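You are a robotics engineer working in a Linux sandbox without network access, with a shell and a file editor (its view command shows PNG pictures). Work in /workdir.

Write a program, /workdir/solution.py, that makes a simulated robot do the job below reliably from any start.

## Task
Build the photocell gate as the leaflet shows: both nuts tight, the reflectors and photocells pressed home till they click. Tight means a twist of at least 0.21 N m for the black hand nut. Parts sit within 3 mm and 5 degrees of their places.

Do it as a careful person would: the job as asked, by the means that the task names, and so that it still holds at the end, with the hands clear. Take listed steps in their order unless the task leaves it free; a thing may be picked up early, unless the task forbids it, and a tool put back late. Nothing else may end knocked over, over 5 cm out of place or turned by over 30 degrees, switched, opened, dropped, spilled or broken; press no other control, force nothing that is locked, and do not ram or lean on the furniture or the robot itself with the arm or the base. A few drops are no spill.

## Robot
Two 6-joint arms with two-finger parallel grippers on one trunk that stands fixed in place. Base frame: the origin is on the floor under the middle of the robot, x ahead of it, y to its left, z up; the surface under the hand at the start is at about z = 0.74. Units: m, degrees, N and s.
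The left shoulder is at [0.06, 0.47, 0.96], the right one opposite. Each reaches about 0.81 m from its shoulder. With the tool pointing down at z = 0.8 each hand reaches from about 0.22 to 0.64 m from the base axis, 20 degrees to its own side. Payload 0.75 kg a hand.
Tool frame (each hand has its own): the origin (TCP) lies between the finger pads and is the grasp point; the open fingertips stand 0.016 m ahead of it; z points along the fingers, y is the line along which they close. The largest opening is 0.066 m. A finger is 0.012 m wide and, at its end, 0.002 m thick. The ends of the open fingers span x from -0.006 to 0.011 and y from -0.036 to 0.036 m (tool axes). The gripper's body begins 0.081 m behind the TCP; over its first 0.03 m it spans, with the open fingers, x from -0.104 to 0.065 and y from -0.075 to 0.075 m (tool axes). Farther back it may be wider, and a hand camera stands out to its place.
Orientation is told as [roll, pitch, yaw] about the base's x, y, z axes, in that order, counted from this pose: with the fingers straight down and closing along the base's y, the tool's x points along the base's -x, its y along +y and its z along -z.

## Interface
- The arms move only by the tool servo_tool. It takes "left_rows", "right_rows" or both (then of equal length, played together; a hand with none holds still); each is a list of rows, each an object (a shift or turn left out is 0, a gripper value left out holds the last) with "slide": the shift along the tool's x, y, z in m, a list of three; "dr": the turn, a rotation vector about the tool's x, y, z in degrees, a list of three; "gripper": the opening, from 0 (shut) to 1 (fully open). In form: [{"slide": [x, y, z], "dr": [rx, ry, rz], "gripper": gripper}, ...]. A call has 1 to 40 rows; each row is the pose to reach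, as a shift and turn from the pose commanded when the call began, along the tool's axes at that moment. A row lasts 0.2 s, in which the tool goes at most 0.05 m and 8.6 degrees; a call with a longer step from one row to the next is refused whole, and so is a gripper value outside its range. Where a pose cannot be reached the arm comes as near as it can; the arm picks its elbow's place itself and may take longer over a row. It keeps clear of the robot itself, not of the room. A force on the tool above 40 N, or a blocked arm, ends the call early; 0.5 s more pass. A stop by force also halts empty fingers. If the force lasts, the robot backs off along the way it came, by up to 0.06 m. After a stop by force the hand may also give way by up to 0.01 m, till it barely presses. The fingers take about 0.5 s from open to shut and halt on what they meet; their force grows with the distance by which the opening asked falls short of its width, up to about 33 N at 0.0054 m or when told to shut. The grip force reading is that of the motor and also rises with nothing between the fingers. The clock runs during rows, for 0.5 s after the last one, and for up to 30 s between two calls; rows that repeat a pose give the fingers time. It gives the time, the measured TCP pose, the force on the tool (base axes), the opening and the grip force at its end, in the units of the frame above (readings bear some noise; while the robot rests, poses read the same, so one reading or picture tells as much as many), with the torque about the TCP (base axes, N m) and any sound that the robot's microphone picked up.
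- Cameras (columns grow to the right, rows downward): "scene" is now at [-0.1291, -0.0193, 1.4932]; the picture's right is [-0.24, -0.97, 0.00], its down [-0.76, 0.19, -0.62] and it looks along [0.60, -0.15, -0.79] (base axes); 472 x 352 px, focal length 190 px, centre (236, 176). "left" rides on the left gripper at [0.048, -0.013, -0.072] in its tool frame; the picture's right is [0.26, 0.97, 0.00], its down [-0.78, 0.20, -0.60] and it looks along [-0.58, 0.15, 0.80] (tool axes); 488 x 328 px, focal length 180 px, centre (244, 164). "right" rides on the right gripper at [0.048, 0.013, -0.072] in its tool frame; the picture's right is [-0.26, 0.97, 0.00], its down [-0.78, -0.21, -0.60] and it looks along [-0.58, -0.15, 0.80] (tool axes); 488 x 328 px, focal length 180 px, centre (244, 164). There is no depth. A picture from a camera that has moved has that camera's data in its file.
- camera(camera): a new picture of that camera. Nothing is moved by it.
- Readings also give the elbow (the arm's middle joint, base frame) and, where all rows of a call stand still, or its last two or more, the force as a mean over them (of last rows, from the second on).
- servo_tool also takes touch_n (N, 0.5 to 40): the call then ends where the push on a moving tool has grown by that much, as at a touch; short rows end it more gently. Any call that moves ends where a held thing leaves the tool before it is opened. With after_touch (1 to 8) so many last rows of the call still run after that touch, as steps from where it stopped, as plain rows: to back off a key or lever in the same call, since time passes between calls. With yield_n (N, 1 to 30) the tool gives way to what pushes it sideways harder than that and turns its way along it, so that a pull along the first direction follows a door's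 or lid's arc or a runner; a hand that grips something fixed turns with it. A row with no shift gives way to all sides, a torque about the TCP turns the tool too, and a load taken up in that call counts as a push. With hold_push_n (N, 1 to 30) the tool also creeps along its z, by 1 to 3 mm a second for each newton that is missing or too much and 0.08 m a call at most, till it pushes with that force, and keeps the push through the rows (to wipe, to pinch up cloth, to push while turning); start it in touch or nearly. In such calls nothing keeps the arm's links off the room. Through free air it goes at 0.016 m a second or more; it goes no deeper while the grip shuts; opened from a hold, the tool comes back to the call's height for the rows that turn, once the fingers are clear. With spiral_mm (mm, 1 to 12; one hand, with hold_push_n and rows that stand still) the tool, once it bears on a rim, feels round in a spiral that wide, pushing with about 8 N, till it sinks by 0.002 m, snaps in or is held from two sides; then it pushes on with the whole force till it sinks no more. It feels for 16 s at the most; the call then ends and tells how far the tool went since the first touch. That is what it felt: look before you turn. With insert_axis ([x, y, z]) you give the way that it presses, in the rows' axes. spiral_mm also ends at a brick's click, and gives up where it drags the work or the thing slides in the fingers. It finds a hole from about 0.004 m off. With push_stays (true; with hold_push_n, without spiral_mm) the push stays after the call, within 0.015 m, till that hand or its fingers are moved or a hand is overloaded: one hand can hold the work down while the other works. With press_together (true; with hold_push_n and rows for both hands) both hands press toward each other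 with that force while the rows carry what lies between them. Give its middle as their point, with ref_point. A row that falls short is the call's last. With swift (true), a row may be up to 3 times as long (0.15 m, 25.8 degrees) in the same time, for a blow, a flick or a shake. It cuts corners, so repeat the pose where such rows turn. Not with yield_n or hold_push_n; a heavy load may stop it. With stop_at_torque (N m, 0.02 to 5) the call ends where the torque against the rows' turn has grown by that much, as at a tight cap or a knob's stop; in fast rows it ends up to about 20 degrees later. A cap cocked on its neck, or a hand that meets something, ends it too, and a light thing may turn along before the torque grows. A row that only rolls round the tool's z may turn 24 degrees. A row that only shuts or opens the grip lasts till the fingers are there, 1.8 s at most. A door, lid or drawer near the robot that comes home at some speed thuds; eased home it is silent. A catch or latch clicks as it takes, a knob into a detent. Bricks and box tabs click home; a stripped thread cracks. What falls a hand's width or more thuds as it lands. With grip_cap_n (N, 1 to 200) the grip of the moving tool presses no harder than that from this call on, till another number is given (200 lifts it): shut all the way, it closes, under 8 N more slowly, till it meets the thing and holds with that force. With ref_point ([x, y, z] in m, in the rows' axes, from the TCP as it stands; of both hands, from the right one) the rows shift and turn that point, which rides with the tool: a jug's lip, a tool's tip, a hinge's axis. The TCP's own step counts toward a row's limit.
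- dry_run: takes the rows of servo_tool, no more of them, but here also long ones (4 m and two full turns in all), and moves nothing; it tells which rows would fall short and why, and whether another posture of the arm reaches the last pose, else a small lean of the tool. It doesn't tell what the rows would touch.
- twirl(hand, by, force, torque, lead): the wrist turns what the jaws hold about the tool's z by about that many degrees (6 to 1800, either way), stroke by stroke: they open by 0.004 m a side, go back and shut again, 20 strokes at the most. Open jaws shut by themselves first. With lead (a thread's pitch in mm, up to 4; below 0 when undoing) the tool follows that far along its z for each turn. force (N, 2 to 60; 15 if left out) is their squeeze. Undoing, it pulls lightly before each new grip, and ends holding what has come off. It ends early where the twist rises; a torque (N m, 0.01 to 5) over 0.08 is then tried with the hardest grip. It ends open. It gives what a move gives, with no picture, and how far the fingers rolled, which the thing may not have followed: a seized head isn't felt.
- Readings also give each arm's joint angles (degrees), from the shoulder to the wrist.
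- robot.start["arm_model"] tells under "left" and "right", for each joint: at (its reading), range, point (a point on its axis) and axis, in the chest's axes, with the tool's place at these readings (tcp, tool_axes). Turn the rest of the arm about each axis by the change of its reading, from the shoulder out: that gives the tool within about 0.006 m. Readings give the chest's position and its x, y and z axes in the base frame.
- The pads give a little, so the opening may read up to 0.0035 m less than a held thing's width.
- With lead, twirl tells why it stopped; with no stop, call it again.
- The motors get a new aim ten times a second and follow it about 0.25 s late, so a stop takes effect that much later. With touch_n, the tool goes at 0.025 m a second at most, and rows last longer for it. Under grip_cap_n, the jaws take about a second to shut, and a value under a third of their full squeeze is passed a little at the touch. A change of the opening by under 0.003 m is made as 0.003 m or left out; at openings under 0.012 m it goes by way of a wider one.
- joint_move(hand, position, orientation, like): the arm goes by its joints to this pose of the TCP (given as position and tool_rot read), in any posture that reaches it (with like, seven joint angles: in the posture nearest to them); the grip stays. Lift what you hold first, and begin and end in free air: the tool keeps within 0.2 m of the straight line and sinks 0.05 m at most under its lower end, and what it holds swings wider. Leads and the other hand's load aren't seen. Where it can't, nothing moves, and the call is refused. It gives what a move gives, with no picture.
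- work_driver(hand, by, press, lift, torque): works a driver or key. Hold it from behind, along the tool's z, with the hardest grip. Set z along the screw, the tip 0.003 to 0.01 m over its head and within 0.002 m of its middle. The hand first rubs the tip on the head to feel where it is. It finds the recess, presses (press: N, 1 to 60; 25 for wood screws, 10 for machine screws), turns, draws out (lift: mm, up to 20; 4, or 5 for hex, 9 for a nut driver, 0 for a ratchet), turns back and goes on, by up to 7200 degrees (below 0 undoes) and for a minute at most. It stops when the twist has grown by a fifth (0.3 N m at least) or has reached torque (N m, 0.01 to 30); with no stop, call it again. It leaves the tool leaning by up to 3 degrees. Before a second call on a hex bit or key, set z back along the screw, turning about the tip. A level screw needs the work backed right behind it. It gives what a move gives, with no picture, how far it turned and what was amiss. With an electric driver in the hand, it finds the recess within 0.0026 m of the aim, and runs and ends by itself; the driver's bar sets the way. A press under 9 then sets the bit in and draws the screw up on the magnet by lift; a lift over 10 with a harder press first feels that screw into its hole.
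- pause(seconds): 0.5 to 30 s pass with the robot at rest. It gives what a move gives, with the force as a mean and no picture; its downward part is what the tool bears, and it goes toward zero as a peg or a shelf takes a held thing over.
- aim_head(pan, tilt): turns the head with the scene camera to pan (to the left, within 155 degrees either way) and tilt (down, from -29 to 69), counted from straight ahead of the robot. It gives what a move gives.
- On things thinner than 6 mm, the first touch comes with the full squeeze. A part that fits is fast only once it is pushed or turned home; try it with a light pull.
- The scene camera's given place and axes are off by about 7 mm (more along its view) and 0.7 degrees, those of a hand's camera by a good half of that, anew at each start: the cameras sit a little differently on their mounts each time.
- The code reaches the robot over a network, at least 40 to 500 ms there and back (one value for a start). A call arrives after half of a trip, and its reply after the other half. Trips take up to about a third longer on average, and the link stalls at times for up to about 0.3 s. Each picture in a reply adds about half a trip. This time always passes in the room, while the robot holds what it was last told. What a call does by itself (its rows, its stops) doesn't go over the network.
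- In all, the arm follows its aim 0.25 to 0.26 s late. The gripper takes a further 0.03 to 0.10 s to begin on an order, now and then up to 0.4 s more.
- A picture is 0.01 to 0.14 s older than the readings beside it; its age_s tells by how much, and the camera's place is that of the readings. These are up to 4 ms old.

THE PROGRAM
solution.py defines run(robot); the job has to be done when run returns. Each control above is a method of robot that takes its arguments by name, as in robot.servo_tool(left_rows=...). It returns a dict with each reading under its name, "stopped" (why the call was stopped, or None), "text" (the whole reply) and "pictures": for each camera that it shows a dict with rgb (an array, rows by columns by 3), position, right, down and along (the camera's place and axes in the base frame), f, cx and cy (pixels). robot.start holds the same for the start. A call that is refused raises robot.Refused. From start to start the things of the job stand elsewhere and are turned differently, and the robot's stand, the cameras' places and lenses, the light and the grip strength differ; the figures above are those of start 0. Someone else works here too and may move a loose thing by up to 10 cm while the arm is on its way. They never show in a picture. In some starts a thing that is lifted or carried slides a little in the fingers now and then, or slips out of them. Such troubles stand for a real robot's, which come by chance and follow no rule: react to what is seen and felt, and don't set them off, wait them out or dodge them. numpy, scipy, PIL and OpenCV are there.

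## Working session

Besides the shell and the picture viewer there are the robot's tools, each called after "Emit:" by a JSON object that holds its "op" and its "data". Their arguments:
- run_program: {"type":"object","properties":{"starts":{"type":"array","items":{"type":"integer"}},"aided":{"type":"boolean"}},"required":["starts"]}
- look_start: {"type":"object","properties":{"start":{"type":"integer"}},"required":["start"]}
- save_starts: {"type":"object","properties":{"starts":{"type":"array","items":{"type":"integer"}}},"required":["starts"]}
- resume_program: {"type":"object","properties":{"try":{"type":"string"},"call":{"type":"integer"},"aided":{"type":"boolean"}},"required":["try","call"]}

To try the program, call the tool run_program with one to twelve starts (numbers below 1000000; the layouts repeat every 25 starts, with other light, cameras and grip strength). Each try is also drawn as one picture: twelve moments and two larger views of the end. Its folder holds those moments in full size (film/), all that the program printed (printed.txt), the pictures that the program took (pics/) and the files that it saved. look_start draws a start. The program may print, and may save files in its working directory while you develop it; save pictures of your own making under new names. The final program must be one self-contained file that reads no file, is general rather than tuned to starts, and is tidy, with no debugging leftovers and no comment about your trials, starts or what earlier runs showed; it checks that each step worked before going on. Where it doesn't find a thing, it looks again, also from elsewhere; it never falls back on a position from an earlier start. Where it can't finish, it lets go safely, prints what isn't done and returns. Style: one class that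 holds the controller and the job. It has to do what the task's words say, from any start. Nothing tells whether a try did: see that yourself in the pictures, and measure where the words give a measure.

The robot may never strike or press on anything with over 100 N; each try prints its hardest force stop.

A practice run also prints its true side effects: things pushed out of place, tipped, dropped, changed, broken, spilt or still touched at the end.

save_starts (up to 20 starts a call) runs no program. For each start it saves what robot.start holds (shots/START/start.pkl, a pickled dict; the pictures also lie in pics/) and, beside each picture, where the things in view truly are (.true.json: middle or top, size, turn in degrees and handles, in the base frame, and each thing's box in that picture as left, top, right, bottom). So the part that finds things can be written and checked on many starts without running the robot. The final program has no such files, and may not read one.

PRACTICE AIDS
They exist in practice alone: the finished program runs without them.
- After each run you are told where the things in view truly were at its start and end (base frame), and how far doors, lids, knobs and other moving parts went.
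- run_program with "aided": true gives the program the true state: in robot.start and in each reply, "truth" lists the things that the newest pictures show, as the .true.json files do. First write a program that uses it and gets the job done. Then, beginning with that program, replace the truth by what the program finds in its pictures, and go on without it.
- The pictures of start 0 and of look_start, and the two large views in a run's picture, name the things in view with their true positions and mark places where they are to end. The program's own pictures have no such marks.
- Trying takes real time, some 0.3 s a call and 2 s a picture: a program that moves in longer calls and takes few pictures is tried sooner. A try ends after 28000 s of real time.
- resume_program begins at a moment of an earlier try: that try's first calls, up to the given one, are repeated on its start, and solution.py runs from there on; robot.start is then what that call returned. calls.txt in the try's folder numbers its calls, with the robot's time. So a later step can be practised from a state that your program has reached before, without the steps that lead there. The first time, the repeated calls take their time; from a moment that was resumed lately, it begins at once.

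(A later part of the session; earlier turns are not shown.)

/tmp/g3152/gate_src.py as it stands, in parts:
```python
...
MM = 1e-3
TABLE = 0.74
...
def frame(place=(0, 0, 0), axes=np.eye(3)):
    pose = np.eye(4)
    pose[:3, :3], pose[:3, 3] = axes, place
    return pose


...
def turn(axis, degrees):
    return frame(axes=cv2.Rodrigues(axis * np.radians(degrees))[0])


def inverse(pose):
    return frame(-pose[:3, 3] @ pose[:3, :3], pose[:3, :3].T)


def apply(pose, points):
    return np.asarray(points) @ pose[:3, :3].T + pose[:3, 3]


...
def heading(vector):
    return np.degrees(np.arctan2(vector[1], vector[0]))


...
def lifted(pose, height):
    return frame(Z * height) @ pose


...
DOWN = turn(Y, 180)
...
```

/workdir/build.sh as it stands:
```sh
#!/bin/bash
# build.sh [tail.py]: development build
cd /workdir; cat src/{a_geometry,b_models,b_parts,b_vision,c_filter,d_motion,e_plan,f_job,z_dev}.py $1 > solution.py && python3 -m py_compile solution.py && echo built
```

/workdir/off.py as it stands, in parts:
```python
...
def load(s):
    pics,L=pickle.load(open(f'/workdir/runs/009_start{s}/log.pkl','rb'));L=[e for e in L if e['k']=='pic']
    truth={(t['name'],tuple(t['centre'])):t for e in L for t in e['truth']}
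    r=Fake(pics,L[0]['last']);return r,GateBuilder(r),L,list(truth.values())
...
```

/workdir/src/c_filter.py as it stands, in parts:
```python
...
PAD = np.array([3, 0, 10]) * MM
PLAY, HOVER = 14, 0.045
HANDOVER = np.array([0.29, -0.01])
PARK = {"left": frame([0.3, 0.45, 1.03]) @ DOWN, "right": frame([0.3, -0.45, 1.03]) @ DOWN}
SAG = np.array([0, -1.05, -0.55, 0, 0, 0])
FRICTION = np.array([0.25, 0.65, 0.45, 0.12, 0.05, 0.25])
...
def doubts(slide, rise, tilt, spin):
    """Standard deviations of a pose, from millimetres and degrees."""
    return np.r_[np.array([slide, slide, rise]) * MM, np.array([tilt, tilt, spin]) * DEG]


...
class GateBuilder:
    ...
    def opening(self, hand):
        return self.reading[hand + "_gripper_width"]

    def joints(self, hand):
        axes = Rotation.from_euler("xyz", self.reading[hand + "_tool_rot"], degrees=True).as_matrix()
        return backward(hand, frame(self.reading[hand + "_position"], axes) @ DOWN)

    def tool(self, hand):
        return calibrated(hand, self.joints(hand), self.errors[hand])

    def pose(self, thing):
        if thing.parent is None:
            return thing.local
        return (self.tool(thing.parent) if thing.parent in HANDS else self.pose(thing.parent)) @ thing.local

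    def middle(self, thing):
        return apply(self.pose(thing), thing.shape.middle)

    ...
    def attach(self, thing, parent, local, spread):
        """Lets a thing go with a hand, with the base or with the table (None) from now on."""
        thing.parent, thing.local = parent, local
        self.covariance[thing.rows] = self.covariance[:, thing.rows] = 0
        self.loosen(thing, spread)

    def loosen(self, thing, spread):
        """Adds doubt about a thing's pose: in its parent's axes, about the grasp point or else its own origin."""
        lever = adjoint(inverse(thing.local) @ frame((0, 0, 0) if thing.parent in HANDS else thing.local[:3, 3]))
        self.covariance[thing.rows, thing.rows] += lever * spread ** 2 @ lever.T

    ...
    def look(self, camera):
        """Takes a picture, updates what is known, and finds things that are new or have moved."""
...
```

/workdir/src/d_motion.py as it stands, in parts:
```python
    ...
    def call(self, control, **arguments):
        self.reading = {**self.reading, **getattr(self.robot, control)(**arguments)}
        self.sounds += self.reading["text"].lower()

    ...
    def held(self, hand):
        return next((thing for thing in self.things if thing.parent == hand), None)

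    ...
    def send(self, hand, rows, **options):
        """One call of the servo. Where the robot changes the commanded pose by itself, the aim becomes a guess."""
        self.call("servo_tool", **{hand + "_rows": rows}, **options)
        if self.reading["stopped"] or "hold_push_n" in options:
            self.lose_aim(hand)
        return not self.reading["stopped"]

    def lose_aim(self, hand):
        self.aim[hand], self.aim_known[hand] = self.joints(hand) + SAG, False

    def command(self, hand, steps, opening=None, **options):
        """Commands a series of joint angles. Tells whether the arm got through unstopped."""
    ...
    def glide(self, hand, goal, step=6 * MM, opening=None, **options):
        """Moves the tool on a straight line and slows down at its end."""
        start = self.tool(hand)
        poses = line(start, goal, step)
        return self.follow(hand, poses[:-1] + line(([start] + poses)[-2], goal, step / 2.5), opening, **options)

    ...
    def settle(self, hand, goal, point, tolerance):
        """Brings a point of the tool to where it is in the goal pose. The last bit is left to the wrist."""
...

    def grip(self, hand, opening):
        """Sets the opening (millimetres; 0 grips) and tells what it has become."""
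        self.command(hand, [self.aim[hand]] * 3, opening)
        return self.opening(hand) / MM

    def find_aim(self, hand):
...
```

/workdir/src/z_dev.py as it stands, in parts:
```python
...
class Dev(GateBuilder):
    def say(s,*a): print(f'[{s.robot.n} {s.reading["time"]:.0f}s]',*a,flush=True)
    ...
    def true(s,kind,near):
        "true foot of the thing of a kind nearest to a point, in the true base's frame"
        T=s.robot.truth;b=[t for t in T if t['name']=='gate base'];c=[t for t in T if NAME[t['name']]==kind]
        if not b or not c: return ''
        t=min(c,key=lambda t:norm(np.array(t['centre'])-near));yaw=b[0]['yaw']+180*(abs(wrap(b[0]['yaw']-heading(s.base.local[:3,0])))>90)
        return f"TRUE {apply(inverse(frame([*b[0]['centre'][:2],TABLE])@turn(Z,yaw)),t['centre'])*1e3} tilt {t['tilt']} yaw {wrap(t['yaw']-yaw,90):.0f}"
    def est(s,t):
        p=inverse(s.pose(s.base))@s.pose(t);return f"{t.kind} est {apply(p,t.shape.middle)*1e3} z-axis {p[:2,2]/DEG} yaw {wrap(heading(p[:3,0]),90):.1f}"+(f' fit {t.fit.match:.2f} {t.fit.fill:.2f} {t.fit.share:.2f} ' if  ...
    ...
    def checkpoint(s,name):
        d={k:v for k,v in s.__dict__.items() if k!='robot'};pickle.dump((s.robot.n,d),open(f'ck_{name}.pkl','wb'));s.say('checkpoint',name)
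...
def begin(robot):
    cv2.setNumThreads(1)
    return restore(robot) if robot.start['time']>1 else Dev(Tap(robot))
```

```bash
cd /workdir && grep -h "DONE" runs/014_start{3,5,11}/printed.txt | cut -c1-170; head -30 runs/014_start20/printed.txt | cut -c1-220; cat an14.py | head -20
```

```text
[125 220s] DONE reflector est [-51.8  -0.   20.1] z-axis [0.1 0.2] yaw -15.4 fit 0.98 0.99 1.00 TRUE [-51.6  -0.4  21. ] tilt 0 yaw 39
[169 296s] DONE reflector est [ 0.1 -0.1 20. ] z-axis [0.2 0.7] yaw -29.9 fit 0.98 0.99 1.00 TRUE [-0.  0. 21.] tilt 0 yaw 38
[231 394s] DONE reflector est [51.8  0.1 19.3] z-axis [0.5 1.1] yaw -29.7 fit 0.94 0.99 1.00 TRUE [52.9 -0.2 21. ] tilt 0 yaw 22
[263 443s] DONE post est [-108.4    1.5   80.9] z-axis [-0.   0.3] yaw -0.5 fit 0.93 0.81 0.83 TRUE [-107.7   -0.4   85. ] tilt 0 yaw 0
[289 477s] DONE post est [107.2   1.   80.8] z-axis [-0.2  0.7] yaw -0.5 fit 0.91 0.71 0.83 TRUE [108.1  -0.6  85. ] tilt 0 yaw 0
[326 541s] DONE block est [-107.9    1.2   51.5] z-axis [ 0.1 -0.4] yaw 0.0 fit 0.96 0.97 0.67 TRUE [-107.2    0.9   53. ] tilt 0 yaw 0
[356 593s] DONE block est [108.    0.8  50.9] z-axis [-0.1 -0.3] yaw 0.0 fit 0.97 0.98 0.57 TRUE [108.6   0.7  53. ] tilt 0 yaw 0
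[424 683s] DONE bar est [ -0.5   1.3 133.9] z-axis [-0.2  0.1] yaw -0.1 fit 0.92 1.00 0.68 TRUE [ -0.   0. 135.] tilt 0 yaw 0
[120 255s] DONE reflector est [-52.1  -0.1  20. ] z-axis [ 0.5 -0.7] yaw 30.0 fit 1.00 0.99 1.00 TRUE [-52.2   0.3  21. ] tilt 0 yaw 0
[173 365s] DONE reflector est [ 0.1 -0.  19.9] z-axis [ 0.6 -0.3] yaw -15.0 fit 0.98 0.99 1.00 TRUE [ 0.  0. 21.] tilt 0 yaw -13
[221 466s] DONE reflector est [52.1  0.1 20.2] z-axis [-0.1 -0.3] yaw -44.6 fit 0.91 0.99 1.00 TRUE [52.5  0.7 21. ] tilt 0 yaw -34
[257 530s] DONE post est [-108.    -0.    82.7] z-axis [0.6 0. ] yaw 0.2 fit 0.82 0.82 0.83 TRUE [-107.6    0.5   85. ] tilt 0 yaw 0
[289 588s] DONE post est [108.6  -0.2  82.3] z-axis [ 0.2 -0. ] yaw 0.0 fit 0.95 0.94 0.83 TRUE [108.1   1.4  85. ] tilt 0 yaw 0
[328 668s] DONE block est [-107.    -0.4   51.4] z-axis [ 0.1 -0.1] yaw -0.8 fit 1.00 0.99 0.56 TRUE [-107.9   -0.5   53. ] tilt 0 yaw 0
[360 733s] DONE block est [109.   -0.5  51.1] z-axis [0.6 0.3] yaw -0.3 fit 0.99 0.98 0.52 TRUE [109.1   1.2  53. ] tilt 0 yaw 0
[116 222s] DONE reflector est [-52.1   0.1  20.2] z-axis [ 0.1 -0.2] yaw 15.0 fit 0.98 0.99 1.00 TRUE [-51.8   0.9  21. ] tilt 0 yaw -34
[172 327s] DONE reflector est [-0.1  0.1 20.3] z-axis [-0.2  0. ] yaw 30.0 fit 0.96 0.99 1.00 TRUE [ 0.  0. 21.] tilt 0 yaw 1
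[239 448s] DONE reflector est [51.9 -0.1 19.5] z-axis [0.5 0.7] yaw 14.9 fit 1.00 0.96 1.00 TRUE [52.   0.1 21. ] tilt 0 yaw -34
[276 513s] DONE post est [-108.4    0.    83.9] z-axis [0.  0.4] yaw -0.2 fit 0.94 0.92 0.83 TRUE [-107.9    0.6   85. ] tilt 0 yaw -1
[308 563s] DONE post est [108.4  -0.8  82.1] z-axis [-0.2  0.1] yaw -0.4 fit 0.92 0.93 0.82 TRUE [109.    0.2  85. ] tilt 0 yaw 0
[334 616s] DONE block est [-108.3   -0.1   51.2] z-axis [0.2 0.6] yaw 0.1 fit 0.98 0.98 0.75 TRUE [-107.9    0.6   53. ] tilt 0 yaw 0
[368 677s] DONE block est [108.5  -0.9  50.8] z-axis [-0.   0.7] yaw 0.0 fit 0.98 0.98 0.76 TRUE [108.9  -0.8  53. ] tilt 0 yaw 0
[27 62s] tow base (362,32,741 y83 t0) 15.3 ('left', '(374,252,741 y87 t0)', ['block', 'block'])
[27 62s] pick left block (386,347,740 y1 t0) lean 0
[37 79s]   holds 27.0 in hand off [ 0.2  0.2 -0.3 -0.5 -0.3 -0.2] 0.92 0.96
[44 91s]   put at (380,480,740 y2 t0) now (382,479,740 y1 t0) 0.91 1.00
[44 91s] tow base (362,33,741 y83 t0) 15.3 ('left', '(374,252,741 y87 t0)', ['block'])
[44 91s] pick left block (406,251,740 y17 t0) lean 0
[53 105s]   holds 28.2 in hand off [0.2 0.  0.3 0.  0.1 0. ] 0.19 0.10
  [54] servo_tool: stopped in row 1 (left hand): the held thing left the tool; the commanded pose is now the measured one
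Setback: the block slipped out of the fingers
[54 108s] tow base (362,31,741 y83 t0) 15.4 ('left', '(373,252,741 y86 t0)', [])
[77 141s] base (370,252,740 y84 t0)
[78 143s] checkpoint base
[78 143s] pick right reflector (490,-306,740 y-0 t0) lean 0
[87 161s]   holds 28.2 in hand off [ 0.3  0.1 -0.3  0.  -1.7 -0. ] 0.98 0.99
[94 175s]   put at (340,20,740 y45 t0) now (338,21,740 y46 t0) 0.93 0.99
[94 175s] pick left reflector (338,21,740 y46 t0) lean 0
[103 197s]   holds 28.8 in hand off [ 0.2  0.  -1.  -0.1 -1.3  0. ] 0.98 0.99
[104 199s] checkpoint reflector-52
[115 218s]     settle False 7 [-0.6 -0.  -1. ] -> [-0.9 -0.3  1.2]
[116 218s] reflector est [-51.5  -0.8  29.3] z-axis [-0.5  0.4] yaw -15.9 fit 0.97 0.99 0.71 TRUE [-52.2  -1.4  31. ] tilt 1 yaw 27
[118 220s] probe sunk 6.1 [-0.6, -1.0, 8.4] [0.18, 0.08, -0.16] reflector est [-51.6   0.4  21. ] z-axis [-0.4 -0. ] yaw -14.9 fit 0.97 0.99 0.71 TRUE [-52.3  -0.4  22. ] tilt 1 yaw 28
[120 222s] press 12 sunk 6.4 [-4.4, 3.4, 12.8] [-0.07, -0.05, -0.02] reflector est [-51.6   0.5  20.8] z-axis [-0.4 -0. ] yaw -14.9 fit 0.98 0.99 0.71 TRUE [-52.3  -0.4  22. ] tilt 1 yaw 28
  [121] servo_tool: heard: snap
[122 224s] press 20 sunk 7.9 [-1.4, 0.8, 19.1] [0.0, 0.05, 0.01] reflector est [-50.9   0.8  19.4] z-axis [-0.6 -0.1] yaw -15.0 fit 0.87 0.99 0.72 TRUE [-51.4  -0.3  21. ] tilt 0 yaw 29
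[127 231s] DONE reflector est [-52.    0.1  20.1] z-axis [-0.6 -0.4] yaw -15.0 fit 1.00 0.99 1.00 TRUE [-51.4  -0.3  21. ] tilt 0 yaw 29
[127 231s] pick right reflector (555,-391,740 y0 t0) lean 0
[140 258s]     settle False 7 [2.9 0.1 1.5] -> [ 1.4 -0.4  1.5]
[143 262s]   holds 28.8 in hand off [-1.   0.  -1.2  0.1 -1.9  0. ] 0.96 0.99
[150 277s]   put at (340,20,740 y45 t0) now (338,22,740 y45 t0) 0.96 0.99
[150 277s] pick left reflector (338,22,740 y45 t0) lean 0
import pickle,sys,numpy as np
np.set_printoptions(linewidth=220,suppress=True,precision=2)
def load(f):
    L=[];f=open(f,'rb')
    while True:
        try: L.append(pickle.load(f))
        except EOFError: return L
if __name__=='__main__':
    L=load(f'runs/{sys.argv[1]}/moves.pkl');a,b=int(sys.argv[2]),int(sys.argv[3])
    for n,hand,q0,a0,steps,q1,F,T,known,kind in L:
        if a<=n<=b: print(n,len(steps),'dcmd',steps[-1]-a0,'dq',q1-q0,'lead',steps[-1]-q1,F)
    print(q1)
```

```bash
cd /workdir && python3 - <<'E'
import re
p='src/d_motion.py';s=open(p).read()
s=s.replace('''        """One call of the servo. Where the robot changes the commanded pose by itself, the aim becomes a guess."""
        self.call("servo_tool", **{hand + "_rows": rows}, **options)
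        if self.reading["stopped"] or "hold_push_n" in options:
            self.lose_aim(hand)
        return not self.reading["stopped"]

    def lose_aim(self, hand):
        self.aim[hand], self.aim_known[hand] = self.joints(hand) + SAG, False
''','''        """One call of the servo. After a stop the robot has changed the commanded pose, so the aim becomes a guess."""
        self.call("servo_tool", **{hand + "_rows": rows}, **options)
        if self.reading["stopped"]:
            self.aim[hand], self.aim_known[hand] = self.joints(hand) + np.minimum(SAG + FRICTION, 0), False
        return not self.reading["stopped"]
''')
s=s.replace('''    def grip(self, hand, opening):
        """Sets the opening (millimetres; 0 grips) and tells what it has become."""
        self.command(hand, [self.aim[hand]] * 3, opening)
        return self.opening(hand) / MM
''','''    def grip(self, hand, opening, force=FULL_GRIP):
        """Sets the opening (millimetres; 0 grips) and tells what it has become."""
        self.command(hand, [self.aim[hand]] * (3 if force == FULL_GRIP else 6), opening, grip_cap_n=force)
        return self.opening(hand) / MM

    def roll(self, hand, degrees, **options):
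        """Turns the wrist's last joint alone; below zero is clockwise."""
        return self.command(hand, [self.aim[hand] + np.eye(6)[5] * degrees] * 2, **options)
''')
open(p,'w').write(s)
p='src/c_filter.py';s=open(p).read()
s=s.replace("PLAY, HOVER = 14, 0.045\n","PLAY, HOVER = 14, 0.045\nFULL_GRIP, LIGHT_GRIP = 200, 8\n")
open(p,'w').write(s)
E
cat > t6.py <<'E'
def run(robot):
    g=begin(robot);t=g.held('left');H='left'
    def rep(w): g.say(w,'j6 %.1f lag %.2f'%(g.joints(H)[5],g.aim[H][5]-g.joints(H)[5]),'T',np.round(g.reading['left_torque'],2).tolist(),'F',g.reading['left_ft_force'],'grip',g.reading['left_grasp_force'],'%.1f'%(g.opening(H)*1e3),'pad',apply(inverse(g.pose(g.base))@g.tool(H),Z*10*MM)*1e3)
    def roll_to(j,**o): return g.roll(H,j-g.aim[H][5],**o)
    def centre(point):
        g.loosen(t,doubts(.3,1.5,.1,.1));g.look(H);g.say(g.est(t))
        place=np.r_[g.middle(t)[:2],TABLE+.153]
        g.settle(H,frame(place)@turn(Z,heading(g.tool(H)[:3,1])-90)@DOWN@frame(-point),point,1.2*MM)
    rep('start');roll_to(-160);rep('turned')
    g.grip(H,46);g.attach(t,g.base,inverse(g.pose(g.base))@g.pose(t),doubts(1,1,1,1))
    for k in range(10):
        roll_to(160);centre(Z*10*MM)
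        g.grip(H,0,8);rep('gripped')
        ok=roll_to(-160,stop_at_torque=0.1);rep('turned')
        g.grip(H,46)
        if not ok and g.middle(t)[2]<TABLE+.154: break
    roll_to(60);centre(PAD);g.call('pause',seconds=.5);g.checkpoint('down')
    g.grip(H,0);rep('gripped')
    for k in range(40):
        g.roll(H,-1.5 if k<25 else -3);rep('step')
        if g.opening(H)<.022 or 'crack' in g.sounds: break
    g.grip(H,46);g.glide(H,lifted(g.tool(H),.04));g.look(H);g.say(g.est(t),g.est(g.fitted['bar',0]))
E
./build.sh t6.py
```

```text
built
```

Emit:
{"op": "resume_program", "data": {"try": "018_start3", "call": 467, "aided": true}}

```text
start 3: the program ran to its end; ended at 1029 s after 103 calls; force stops 0; side effects: none; picture: runs/021_start3/film.png
truly, at the start (base frame, m): gate base middle [0.41, 0.052, 0.759], turned -3.0 degrees; gate post middle [0.56, 0.296, 0.816], turned -90.0 degrees; guide block middle [0.262, 0.256, 0.755], turned -24.0 degrees; gate post middle [0.56, 0.244, 0.816], turned -90.0 degrees; guide block middle [0.485, 0.165, 0.755], turned -11.0 degrees; cross bar middle [0.61, 0.059, 0.747], turned -81.0 degrees; black hand nut middle [0.529, -0.119, 0.748], turned 174.0 degrees; black hand nut middle [0.703, -0.182, 0.748], turned 120.0 degrees; barrel photocell middle [0.387, -0.217, 0.783], turned -116.0 degrees; reflector middle [0.445, -0.137, 0.747], turned 144.0 degrees; barrel photocell middle [0.538, -0.043, 0.783], turned -89.0 degrees; reflector middle [0.367, -0.281, 0.747], turned 156.0 degrees; barrel photocell middle [0.527, -0.251, 0.783], turned -87.0 degrees; reflector middle [0.53, -0.301, 0.747], turned -128.0 degrees
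truly, at the end (base frame, m): gate base middle [0.375, 0.257, 0.759], turned 68.0 degrees; gate post middle [0.334, 0.157, 0.825], turned -112.0 degrees; guide block middle [0.415, 0.357, 0.793], turned 67.0 degrees; gate post middle [0.415, 0.357, 0.825], turned -24.0 degrees; guide block middle [0.334, 0.157, 0.793], turned 68.0 degrees; cross bar middle [0.375, 0.257, 0.875], turned -112.0 degrees; black hand nut middle [0.415, 0.357, 0.891], turned -28.0 degrees; black hand nut middle [0.703, -0.182, 0.748], turned 120.0 degrees; barrel photocell middle [0.387, -0.217, 0.783], turned -116.0 degrees; reflector middle [0.394, 0.305, 0.761], turned -163.0 degrees; barrel photocell middle [0.538, -0.043, 0.783], turned -89.0 degrees; reflector middle [0.375, 0.257, 0.761], turned -164.0 degrees; barrel photocell middle [0.527, -0.251, 0.783], turned -87.0 degrees; reflector middle [0.355, 0.208, 0.761], turned -90.0 degrees
.   151.4]
[549 1007s] step j6 27.5 lag -0.93 T [-0.02, -0.13, 0.32] F [1.5, -1.2, 4.2] grip 28.0 29.2 pad [-110.1    2.4  151.3]
[550 1008s] step j6 26.1 lag -0.95 T [-0.05, -0.05, 0.3] F [0.9, -1.2, 2.8] grip 28.0 29.0 pad [-110.1    2.5  151.3]
[551 1009s] step j6 24.5 lag -0.83 T [-0.08, -0.12, 0.29] F [-3.3, 0.1, 1.5] grip 27.6 28.8 pad [-110.     2.4  151.3]
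[552 1010s] step j6 23.0 lag -0.90 T [-0.08, -0.13, 0.27] F [-4.4, 0.3, 1.7] grip 27.6 28.7 pad [-110.     2.4  151.2]
[553 1011s] step j6 19.6 lag -0.44 T [-0.1, -0.1, 0.13] F [-0.8, -0.4, 3.5] grip 25.9 27.8 pad [-109.7    2.   151.3]
[554 1012s] step j6 17.0 lag -0.92 T [-0.17, -0.25, 0.16] F [0.6, -0.3, 2.1] grip 24.1 27.5 pad [-109.6    2.3  151.1]
[555 1013s] step j6 13.9 lag -0.77 T [-0.04, 0.22, 0.33] F [2.5, -3.3, 4.3] grip 25.0 27.4 pad [-109.6    2.   151. ]
[556 1014s] step j6 11.5 lag -1.42 T [-0.01, 0.13, 0.44] F [5.3, -1.7, 6.5] grip 24.0 27.2 pad [-109.7    2.7  151. ]
[557 1015s] step j6 8.8 lag -1.68 T [-0.08, -0.09, 0.66] F [-0.4, -1.2, 2.7] grip 24.9 27.4 pad [-109.4    2.3  151. ]
[558 1016s] step j6 5.6 lag -1.45 T [0.06, -0.14, 0.61] F [-1.3, -1.5, 2.9] grip 24.8 27.6 pad [-109.3    2.4  150.9]
[559 1017s] step j6 2.8 lag -1.69 T [0.0, 0.16, 0.61] F [4.3, -2.3, 4.6] grip 25.7 27.8 pad [-109.2    2.2  150.9]
[560 1018s] step j6 -0.3 lag -1.54 T [-0.02, 0.05, 0.61] F [3.7, -2.6, 5.6] grip 27.1 28.2 pad [-109.1    2.   150.8]
[561 1019s] step j6 -3.2 lag -1.67 T [-0.05, -0.04, 0.61] F [1.2, -1.1, 5.6] grip 27.4 28.6 pad [-108.9    1.8  150.8]
[562 1020s] step j6 -6.4 lag -1.52 T [-0.07, -0.19, 0.6] F [0.0, -0.6, 4.6] grip 27.8 28.7 pad [-108.8    1.3  150.9]
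[563 1021s] step j6 -9.5 lag -1.43 T [-0.11, -0.07, 0.58] F [2.0, -0.6, 6.2] grip 27.5 28.8 pad [-108.9    0.8  150.9]
[564 1022s] step j6 -12.3 lag -1.54 T [0.16, -0.11, 0.5] F [-2.0, -0.5, 3.2] grip 27.7 28.6 pad [-109.2    0.4  150.9]
[565 1023s] step j6 -16.0 lag -0.89 T [0.12, 0.02, 0.39] F [-1.8, -0.3, 5.0] grip 25.9 28.0 pad [-109.6   -0.1  150.9]
[566 1024s] step j6 -19.2 lag -0.69 T [0.1, -0.05, 0.22] F [-0.7, 0.2, 5.5] grip 24.7 27.4 pad [-110.4    0.1  151. ]
[567 1025s] step j6 -22.3 lag -0.56 T [0.06, 0.0, 0.25] F [-0.4, 0.1, 6.8] grip 23.4 27.0 pad [-110.8    0.   151. ]
[570 1029s] nut est [-107.7    1.4  150.2] z-axis [ 1.3 -2.1] yaw 36.8 fit 0.80 0.99 0.81 TRUE [-107.7   -0.4  151. ] tilt 0 yaw -6 bar est [ -0.    1.3 134.4] z-axis [ 0.1 -0.5] yaw -0.1 fit 0.93 0.72 0.63 TRUE [ -0.   0. 135.] tilt 0 yaw 0
```

```bash
cd /workdir && cut -c1-190 runs/021_start3/printed.txt | head -64
```

```text
restored /workdir/runs/018_start3/ck_on.pkl
[467 765s] start j6 86.2 lag 0.54 T [0.01, 0.17, -0.06] F [0.8, 0.6, 5.7] grip 27.1 28.2 pad [-108.2    1.5  156.8]
[468 772s] turned j6 -159.5 lag -0.50 T [-0.06, -0.01, 0.14] F [3.5, -0.9, 3.3] grip 25.3 27.4 pad [-106.1    1.9  155.9]
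[472 783s] nut est [-107.8    1.5  157.3] z-axis [ 2.5 -1.7] yaw 38.7 fit 0.73 0.99 1.00 TRUE [-107.7   -0.4  158. ] tilt 0 yaw -45
[475 789s] gripped j6 157.2 lag -0.01 T [0.07, 0.15, 0.05] F [1.6, -1.8, 0.9] grip 5.4 28.3 pad [-108.4    1.4  153.2]
[476 802s] turned j6 -159.3 lag -0.68 T [-0.17, -0.13, 0.18] F [-3.9, 0.6, -0.1] grip 7.6 27.7 pad [-108.9    0.3  152.7]
[480 813s] nut est [-107.9    1.9  156.8] z-axis [ 2.1 -1.8] yaw 38.2 fit 0.70 0.99 1.00 TRUE [-107.7   -0.4  157. ] tilt 0 yaw 3
[482 818s] gripped j6 159.5 lag 0.18 T [0.06, 0.15, 0.04] F [0.2, -0.3, 0.0] grip 6.8 28.1 pad [-107.5    1.8  153.5]
[483 832s] turned j6 -159.6 lag -0.44 T [-0.05, -0.06, 0.19] F [-3.5, 1.1, 0.5] grip 5.5 27.8 pad [-108.4    0.9  153.6]
[487 843s] nut est [-108.     1.8  155.9] z-axis [ 2. -2.] yaw 38.1 fit 0.78 1.00 1.00 TRUE [-107.7   -0.4  156. ] tilt 0 yaw -41
[490 850s] gripped j6 159.8 lag 0.28 T [0.06, 0.13, -0.03] F [-0.9, 0.0, 0.3] grip 7.2 28.0 pad [-107.3    2.   151.9]
[492 866s] turned j6 -159.4 lag -0.57 T [-0.06, 0.06, 0.17] F [-1.7, 1.0, 1.0] grip 6.2 27.8 pad [-107.6    1.8  151.7]
[496 877s] nut est [-108.     1.8  154.9] z-axis [ 1.8 -2.1] yaw 37.6 fit 0.72 1.00 1.00 TRUE [-107.7   -0.4  155. ] tilt 0 yaw 4
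[497 881s] gripped j6 159.8 lag 0.23 T [-0.14, -0.06, -0.06] F [-4.2, 1.7, -0.9] grip 6.8 27.8 pad [-107.6    2.4  152.1]
[499 896s] turned j6 -159.6 lag -0.44 T [0.03, 0.22, 0.14] F [2.8, -0.6, 1.1] grip 6.6 27.8 pad [-107.4    2.1  151.6]
[503 907s] nut est [-108.     1.9  153.9] z-axis [ 1.7 -2.2] yaw 37.3 fit 0.81 1.00 1.00 TRUE [-107.7   -0.4  154. ] tilt 0 yaw -42
[504 910s] gripped j6 159.7 lag 0.26 T [0.1, -0.13, 0.01] F [-0.7, 1.3, 0.5] grip 6.6 28.1 pad [-107.4    2.7  151.9]
[506 927s] turned j6 -159.3 lag -0.71 T [-0.07, 0.1, 0.17] F [-0.6, -0.1, 0.0] grip 5.9 27.8 pad [-107.     1.5  151.8]
[510 938s] nut est [-107.8    1.9  152.9] z-axis [ 1.6 -2.2] yaw 37.0 fit 0.75 1.00 1.00 TRUE [-106.8    0.   153. ] tilt 0 yaw 3
[511 941s] gripped j6 159.8 lag 0.16 T [0.04, -0.11, -0.15] F [-4.1, 1.5, 0.8] grip 6.2 28.0 pad [-107.5    2.3  152. ]
[513 956s] turned j6 -159.8 lag -0.23 T [-0.01, -0.07, 0.14] F [-1.8, 1.5, 0.6] grip 5.9 27.8 pad [-108.7    1.6  151.9]
[517 966s] nut est [-107.9    2.   151.6] z-axis [ 1.6 -2.3] yaw 36.7 fit 0.80 1.00 1.00 TRUE [-106.8    0.   151. ] tilt 0 yaw -40
[518 970s] gripped j6 159.7 lag 0.27 T [0.06, -0.13, 0.0] F [-0.2, 0.6, -0.8] grip 7.1 27.8 pad [-108.1    2.5  151.9]
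  [519] servo_tool: stopped in row 13 (left hand): the held thing left the tool; the commanded pose is now the measured one
[519 975s] turned j6 58.2 lag 0.00 T [-0.04, -0.1, 0.03] F [-0.1, -1.6, 1.1] grip 2.7 18.1 pad [-97.1  -0.1 151.6]
[522 978s] nut est [-107.8    1.4  149.8] z-axis [ 1.4 -2.2] yaw 36.8 fit 0.72 0.99 0.77 TRUE [-107.7   -0.4  151. ] tilt 0 yaw 10
[526 983s] checkpoint down
[527 985s] gripped j6 59.7 lag -0.07 T [-0.13, 0.01, -0.02] F [2.4, -0.8, 3.1] grip 28.2 28.7 pad [-110.8    1.7  151.7]
[528 986s] step j6 59.0 lag -0.90 T [-0.19, -0.01, 0.31] F [0.1, -0.2, 2.9] grip 28.0 28.7 pad [-110.8    1.7  151.7]
[529 987s] step j6 57.9 lag -1.26 T [-0.19, -0.02, 0.33] F [-1.0, -0.8, 2.2] grip 28.2 28.7 pad [-111.     1.9  151.7]
[530 988s] step j6 56.4 lag -1.27 T [-0.15, -0.09, 0.34] F [-1.3, 0.4, 2.6] grip 27.8 28.7 pad [-111.     1.9  151.7]
[531 989s] step j6 54.9 lag -1.28 T [-0.08, 0.0, 0.39] F [-1.6, -1.2, 2.4] grip 28.3 28.7 pad [-111.     1.9  151.7]
[532 990s] step j6 53.5 lag -1.38 T [-0.1, -0.12, 0.43] F [-1.4, 0.3, 2.1] grip 27.9 28.7 pad [-111.     2.   151.7]
[533 991s] step j6 52.1 lag -1.48 T [-0.09, -0.08, 0.43] F [-0.6, -1.0, 2.2] grip 27.8 28.7 pad [-111.     2.   151.7]
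[534 992s] step j6 50.7 lag -1.58 T [-0.05, -0.09, 0.47] F [-1.6, -0.5, 3.0] grip 27.8 28.7 pad [-111.     2.   151.7]
[535 993s] step j6 49.0 lag -1.40 T [-0.08, -0.15, 0.56] F [-1.3, -0.3, 2.3] grip 28.2 28.7 pad [-110.9    2.1  151.7]
[536 994s] step j6 47.7 lag -1.59 T [0.01, -0.1, 0.59] F [-1.2, 0.1, 2.9] grip 27.8 28.7 pad [-110.9    2.1  151.7]
[537 995s] step j6 46.3 lag -1.69 T [-0.05, -0.16, 0.53] F [-1.6, 0.3, 2.8] grip 28.3 28.8 pad [-110.9    2.1  151.7]
[538 996s] step j6 44.5 lag -1.42 T [-0.07, -0.16, 0.58] F [-1.6, -1.3, 2.1] grip 27.7 29.0 pad [-110.8    2.1  151.7]
[539 997s] step j6 43.1 lag -1.50 T [-0.12, -0.21, 0.59] F [-2.0, 0.5, 2.0] grip 28.2 29.2 pad [-110.7    2.1  151.6]
[540 998s] step j6 41.7 lag -1.60 T [-0.11, -0.22, 0.49] F [-1.9, 0.3, 0.2] grip 27.8 29.2 pad [-110.6    1.9  151.6]
[541 999s] step j6 40.0 lag -1.40 T [-0.02, -0.08, 0.54] F [-1.1, -0.5, 1.7] grip 27.7 29.2 pad [-110.6    1.9  151.6]
[542 1000s] step j6 38.6 lag -1.51 T [-0.03, -0.03, 0.49] F [0.5, 0.7, 3.2] grip 28.2 29.3 pad [-110.5    2.   151.6]
[543 1001s] step j6 36.9 lag -1.31 T [-0.03, -0.09, 0.46] F [-1.7, -0.1, 2.9] grip 28.6 29.3 pad [-110.4    2.   151.6]
[544 1002s] step j6 35.4 lag -1.28 T [0.03, -0.07, 0.43] F [-1.2, -0.6, 1.7] grip 28.3 29.3 pad [-110.3    2.   151.6]
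[545 1003s] step j6 33.9 lag -1.27 T [-0.05, -0.08, 0.42] F [-1.4, -0.3, 2.7] grip 28.4 29.3 pad [-110.3    2.   151.5]
[546 1004s] step j6 32.4 lag -1.27 T [-0.01, -0.11, 0.39] F [-1.6, -1.0, 4.0] grip 28.5 29.3 pad [-110.2    2.1  151.4]
[547 1005s] step j6 31.0 lag -1.34 T [-0.08, -0.2, 0.37] F [-3.9, 1.5, 2.1] grip 27.8 29.2 pad [-110.1    2.   151.4]
[548 1006s] step j6 29.3 lag -1.15 T [-0.08, -0.17, 0.35] F [-5.1, -0.6, 1.5] grip 27.8 29.2 pad [-110.     2.   151.4]
[549 1007s] step j6 27.5 lag -0.93 T [-0.02, -0.13, 0.32] F [1.5, -1.2, 4.2] grip 28.0 29.2 pad [-110.1    2.4  151.3]
[550 1008s] step j6 26.1 lag -0.95 T [-0.05, -0.05, 0.3] F [0.9, -1.2, 2.8] grip 28.0 29.0 pad [-110.1    2.5  151.3]
[551 1009s] step j6 24.5 lag -0.83 T [-0.08, -0.12, 0.29] F [-3.3, 0.1, 1.5] grip 27.6 28.8 pad [-110.     2.4  151.3]
[552 1010s] step j6 23.0 lag -0.90 T [-0.08, -0.13, 0.27] F [-4.4, 0.3, 1.7] grip 27.6 28.7 pad [-110.     2.4  151.2]
[553 1011s] step j6 19.6 lag -0.44 T [-0.1, -0.1, 0.13] F [-0.8, -0.4, 3.5] grip 25.9 27.8 pad [-109.7    2.   151.3]
[554 1012s] step j6 17.0 lag -0.92 T [-0.17, -0.25, 0.16] F [0.6, -0.3, 2.1] grip 24.1 27.5 pad [-109.6    2.3  151.1]
[555 1013s] step j6 13.9 lag -0.77 T [-0.04, 0.22, 0.33] F [2.5, -3.3, 4.3] grip 25.0 27.4 pad [-109.6    2.   151. ]
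[556 1014s] step j6 11.5 lag -1.42 T [-0.01, 0.13, 0.44] F [5.3, -1.7, 6.5] grip 24.0 27.2 pad [-109.7    2.7  151. ]
[557 1015s] step j6 8.8 lag -1.68 T [-0.08, -0.09, 0.66] F [-0.4, -1.2, 2.7] grip 24.9 27.4 pad [-109.4    2.3  151. ]
[558 1016s] step j6 5.6 lag -1.45 T [0.06, -0.14, 0.61] F [-1.3, -1.5, 2.9] grip 24.8 27.6 pad [-109.3    2.4  150.9]
[559 1017s] step j6 2.8 lag -1.69 T [0.0, 0.16, 0.61] F [4.3, -2.3, 4.6] grip 25.7 27.8 pad [-109.2    2.2  150.9]
[560 1018s] step j6 -0.3 lag -1.54 T [-0.02, 0.05, 0.61] F [3.7, -2.6, 5.6] grip 27.1 28.2 pad [-109.1    2.   150.8]
[561 1019s] step j6 -3.2 lag -1.67 T [-0.05, -0.04, 0.61] F [1.2, -1.1, 5.6] grip 27.4 28.6 pad [-108.9    1.8  150.8]
[562 1020s] step j6 -6.4 lag -1.52 T [-0.07, -0.19, 0.6] F [0.0, -0.6, 4.6] grip 27.8 28.7 pad [-108.8    1.3  150.9]
[563 1021s] step j6 -9.5 lag -1.43 T [-0.11, -0.07, 0.58] F [2.0, -0.6, 6.2] grip 27.5 28.8 pad [-108.9    0.8  150.9]
```

```bash
cd /workdir && python3 - <<'E'
import json,glob
for s in range(40):
    T={}
    for f in glob.glob(f'shots/{s}/pics/*.true.json'):
        for t in json.load(open(f))['things']:
            if t['tilt']>1 : T[t['name'],tuple(t['centre'])]=(t['tilt'],t['yaw'],t['foot_top_z'])
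    if T: print(s,T)
E
export OMP_NUM_THREADS=1 OPENBLAS_NUM_THREADS=1; python3 off.py 1 8 11 17
```

```text
1 {('barrel photocell', (0.661, -0.349, 0.753)): (90, 92.0, [0.735, 0.77])}
8 {('barrel photocell', (0.557, -0.253, 0.785)): (2, -104.0, [0.742, 0.828])}
11 {('barrel photocell', (0.611, -0.14, 0.785)): (2, 149.0, [0.742, 0.828])}
26 {('barrel photocell', (0.661, -0.349, 0.753)): (90, 92.0, [0.735, 0.77])}
33 {('barrel photocell', (0.557, -0.253, 0.785)): (2, -104.0, [0.742, 0.828])}
36 {('barrel photocell', (0.611, -0.14, 0.785)): (2, 149.0, [0.742, 0.828])}
1 6.8s bas[6 6 0] pos[ 7 10  1] blo[5 8 0] pos[ 7 10  1] blo[ 7 11  0] bar[7 8 0] nut[7 5 0] nut[8 6 0] pho[ 8  4 -1] ref[8 8 0] pho[7 5 0] ref[7 3 1] pho[ 8  6 -1] ref[ 8  6 -1] lea[-21  -8   0] EXTRA nut [ 680 -342  749] t1 stand[567 280 747]t3 rack[ 592 -220  762]t3
8 6.0s bas[ 5 -3  1] pos[ 7 -3  1] blo[ 7 -2  0] pos[ 7 -3  1] blo[ 8 -3  0] bar[ 5 -3  0] nut[ 5 -2  1] nut[ 2 -4  0] pho[ 4 -2 -1] ref[ 2 -2  0] pho[ 5 -4 -1] ref[ 2 -3  0] pho[ 2 -1 -1] ref[ 3 -3  0] lea[-10  -2   0] stand[567 268 747]t3 rack[ 589 -229  761]t3
11 6.8s bas[2 9 1] pos[ 1 11  1] blo[ 2 10  0] pos[ 1 10  0] blo[ 1 10  0] bar[ 2 10  0] nut[2 9 1] nut[ 4 10  0] pho[ 4 11 -1] ref[ 4  9 -1] pho[ 4  9 -1] ref[4 9 0] pho[ 3 10 -1] ref[ 2 10  0] lea[-11   9   0] stand[561 281 747]t3 rack[ 589 -215  761]t3
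17 6.4s bas[8 4 1] pos[6 8 1] blo[5 7 0] pos[7 7 1] blo[7 6 0] bar[8 6 0] nut[10  4  0] nut[10  5  0] pho[11  6 -1] ref[10  4  0] pho[10  5 -1] ref[9 5 0] MISSING barrel photocell [0.672, -0.284, 0.783] ref[7 7 0] lea[-12   9   0] stand[617 278 747]t3 rack[ 644 -220  761]t3
```

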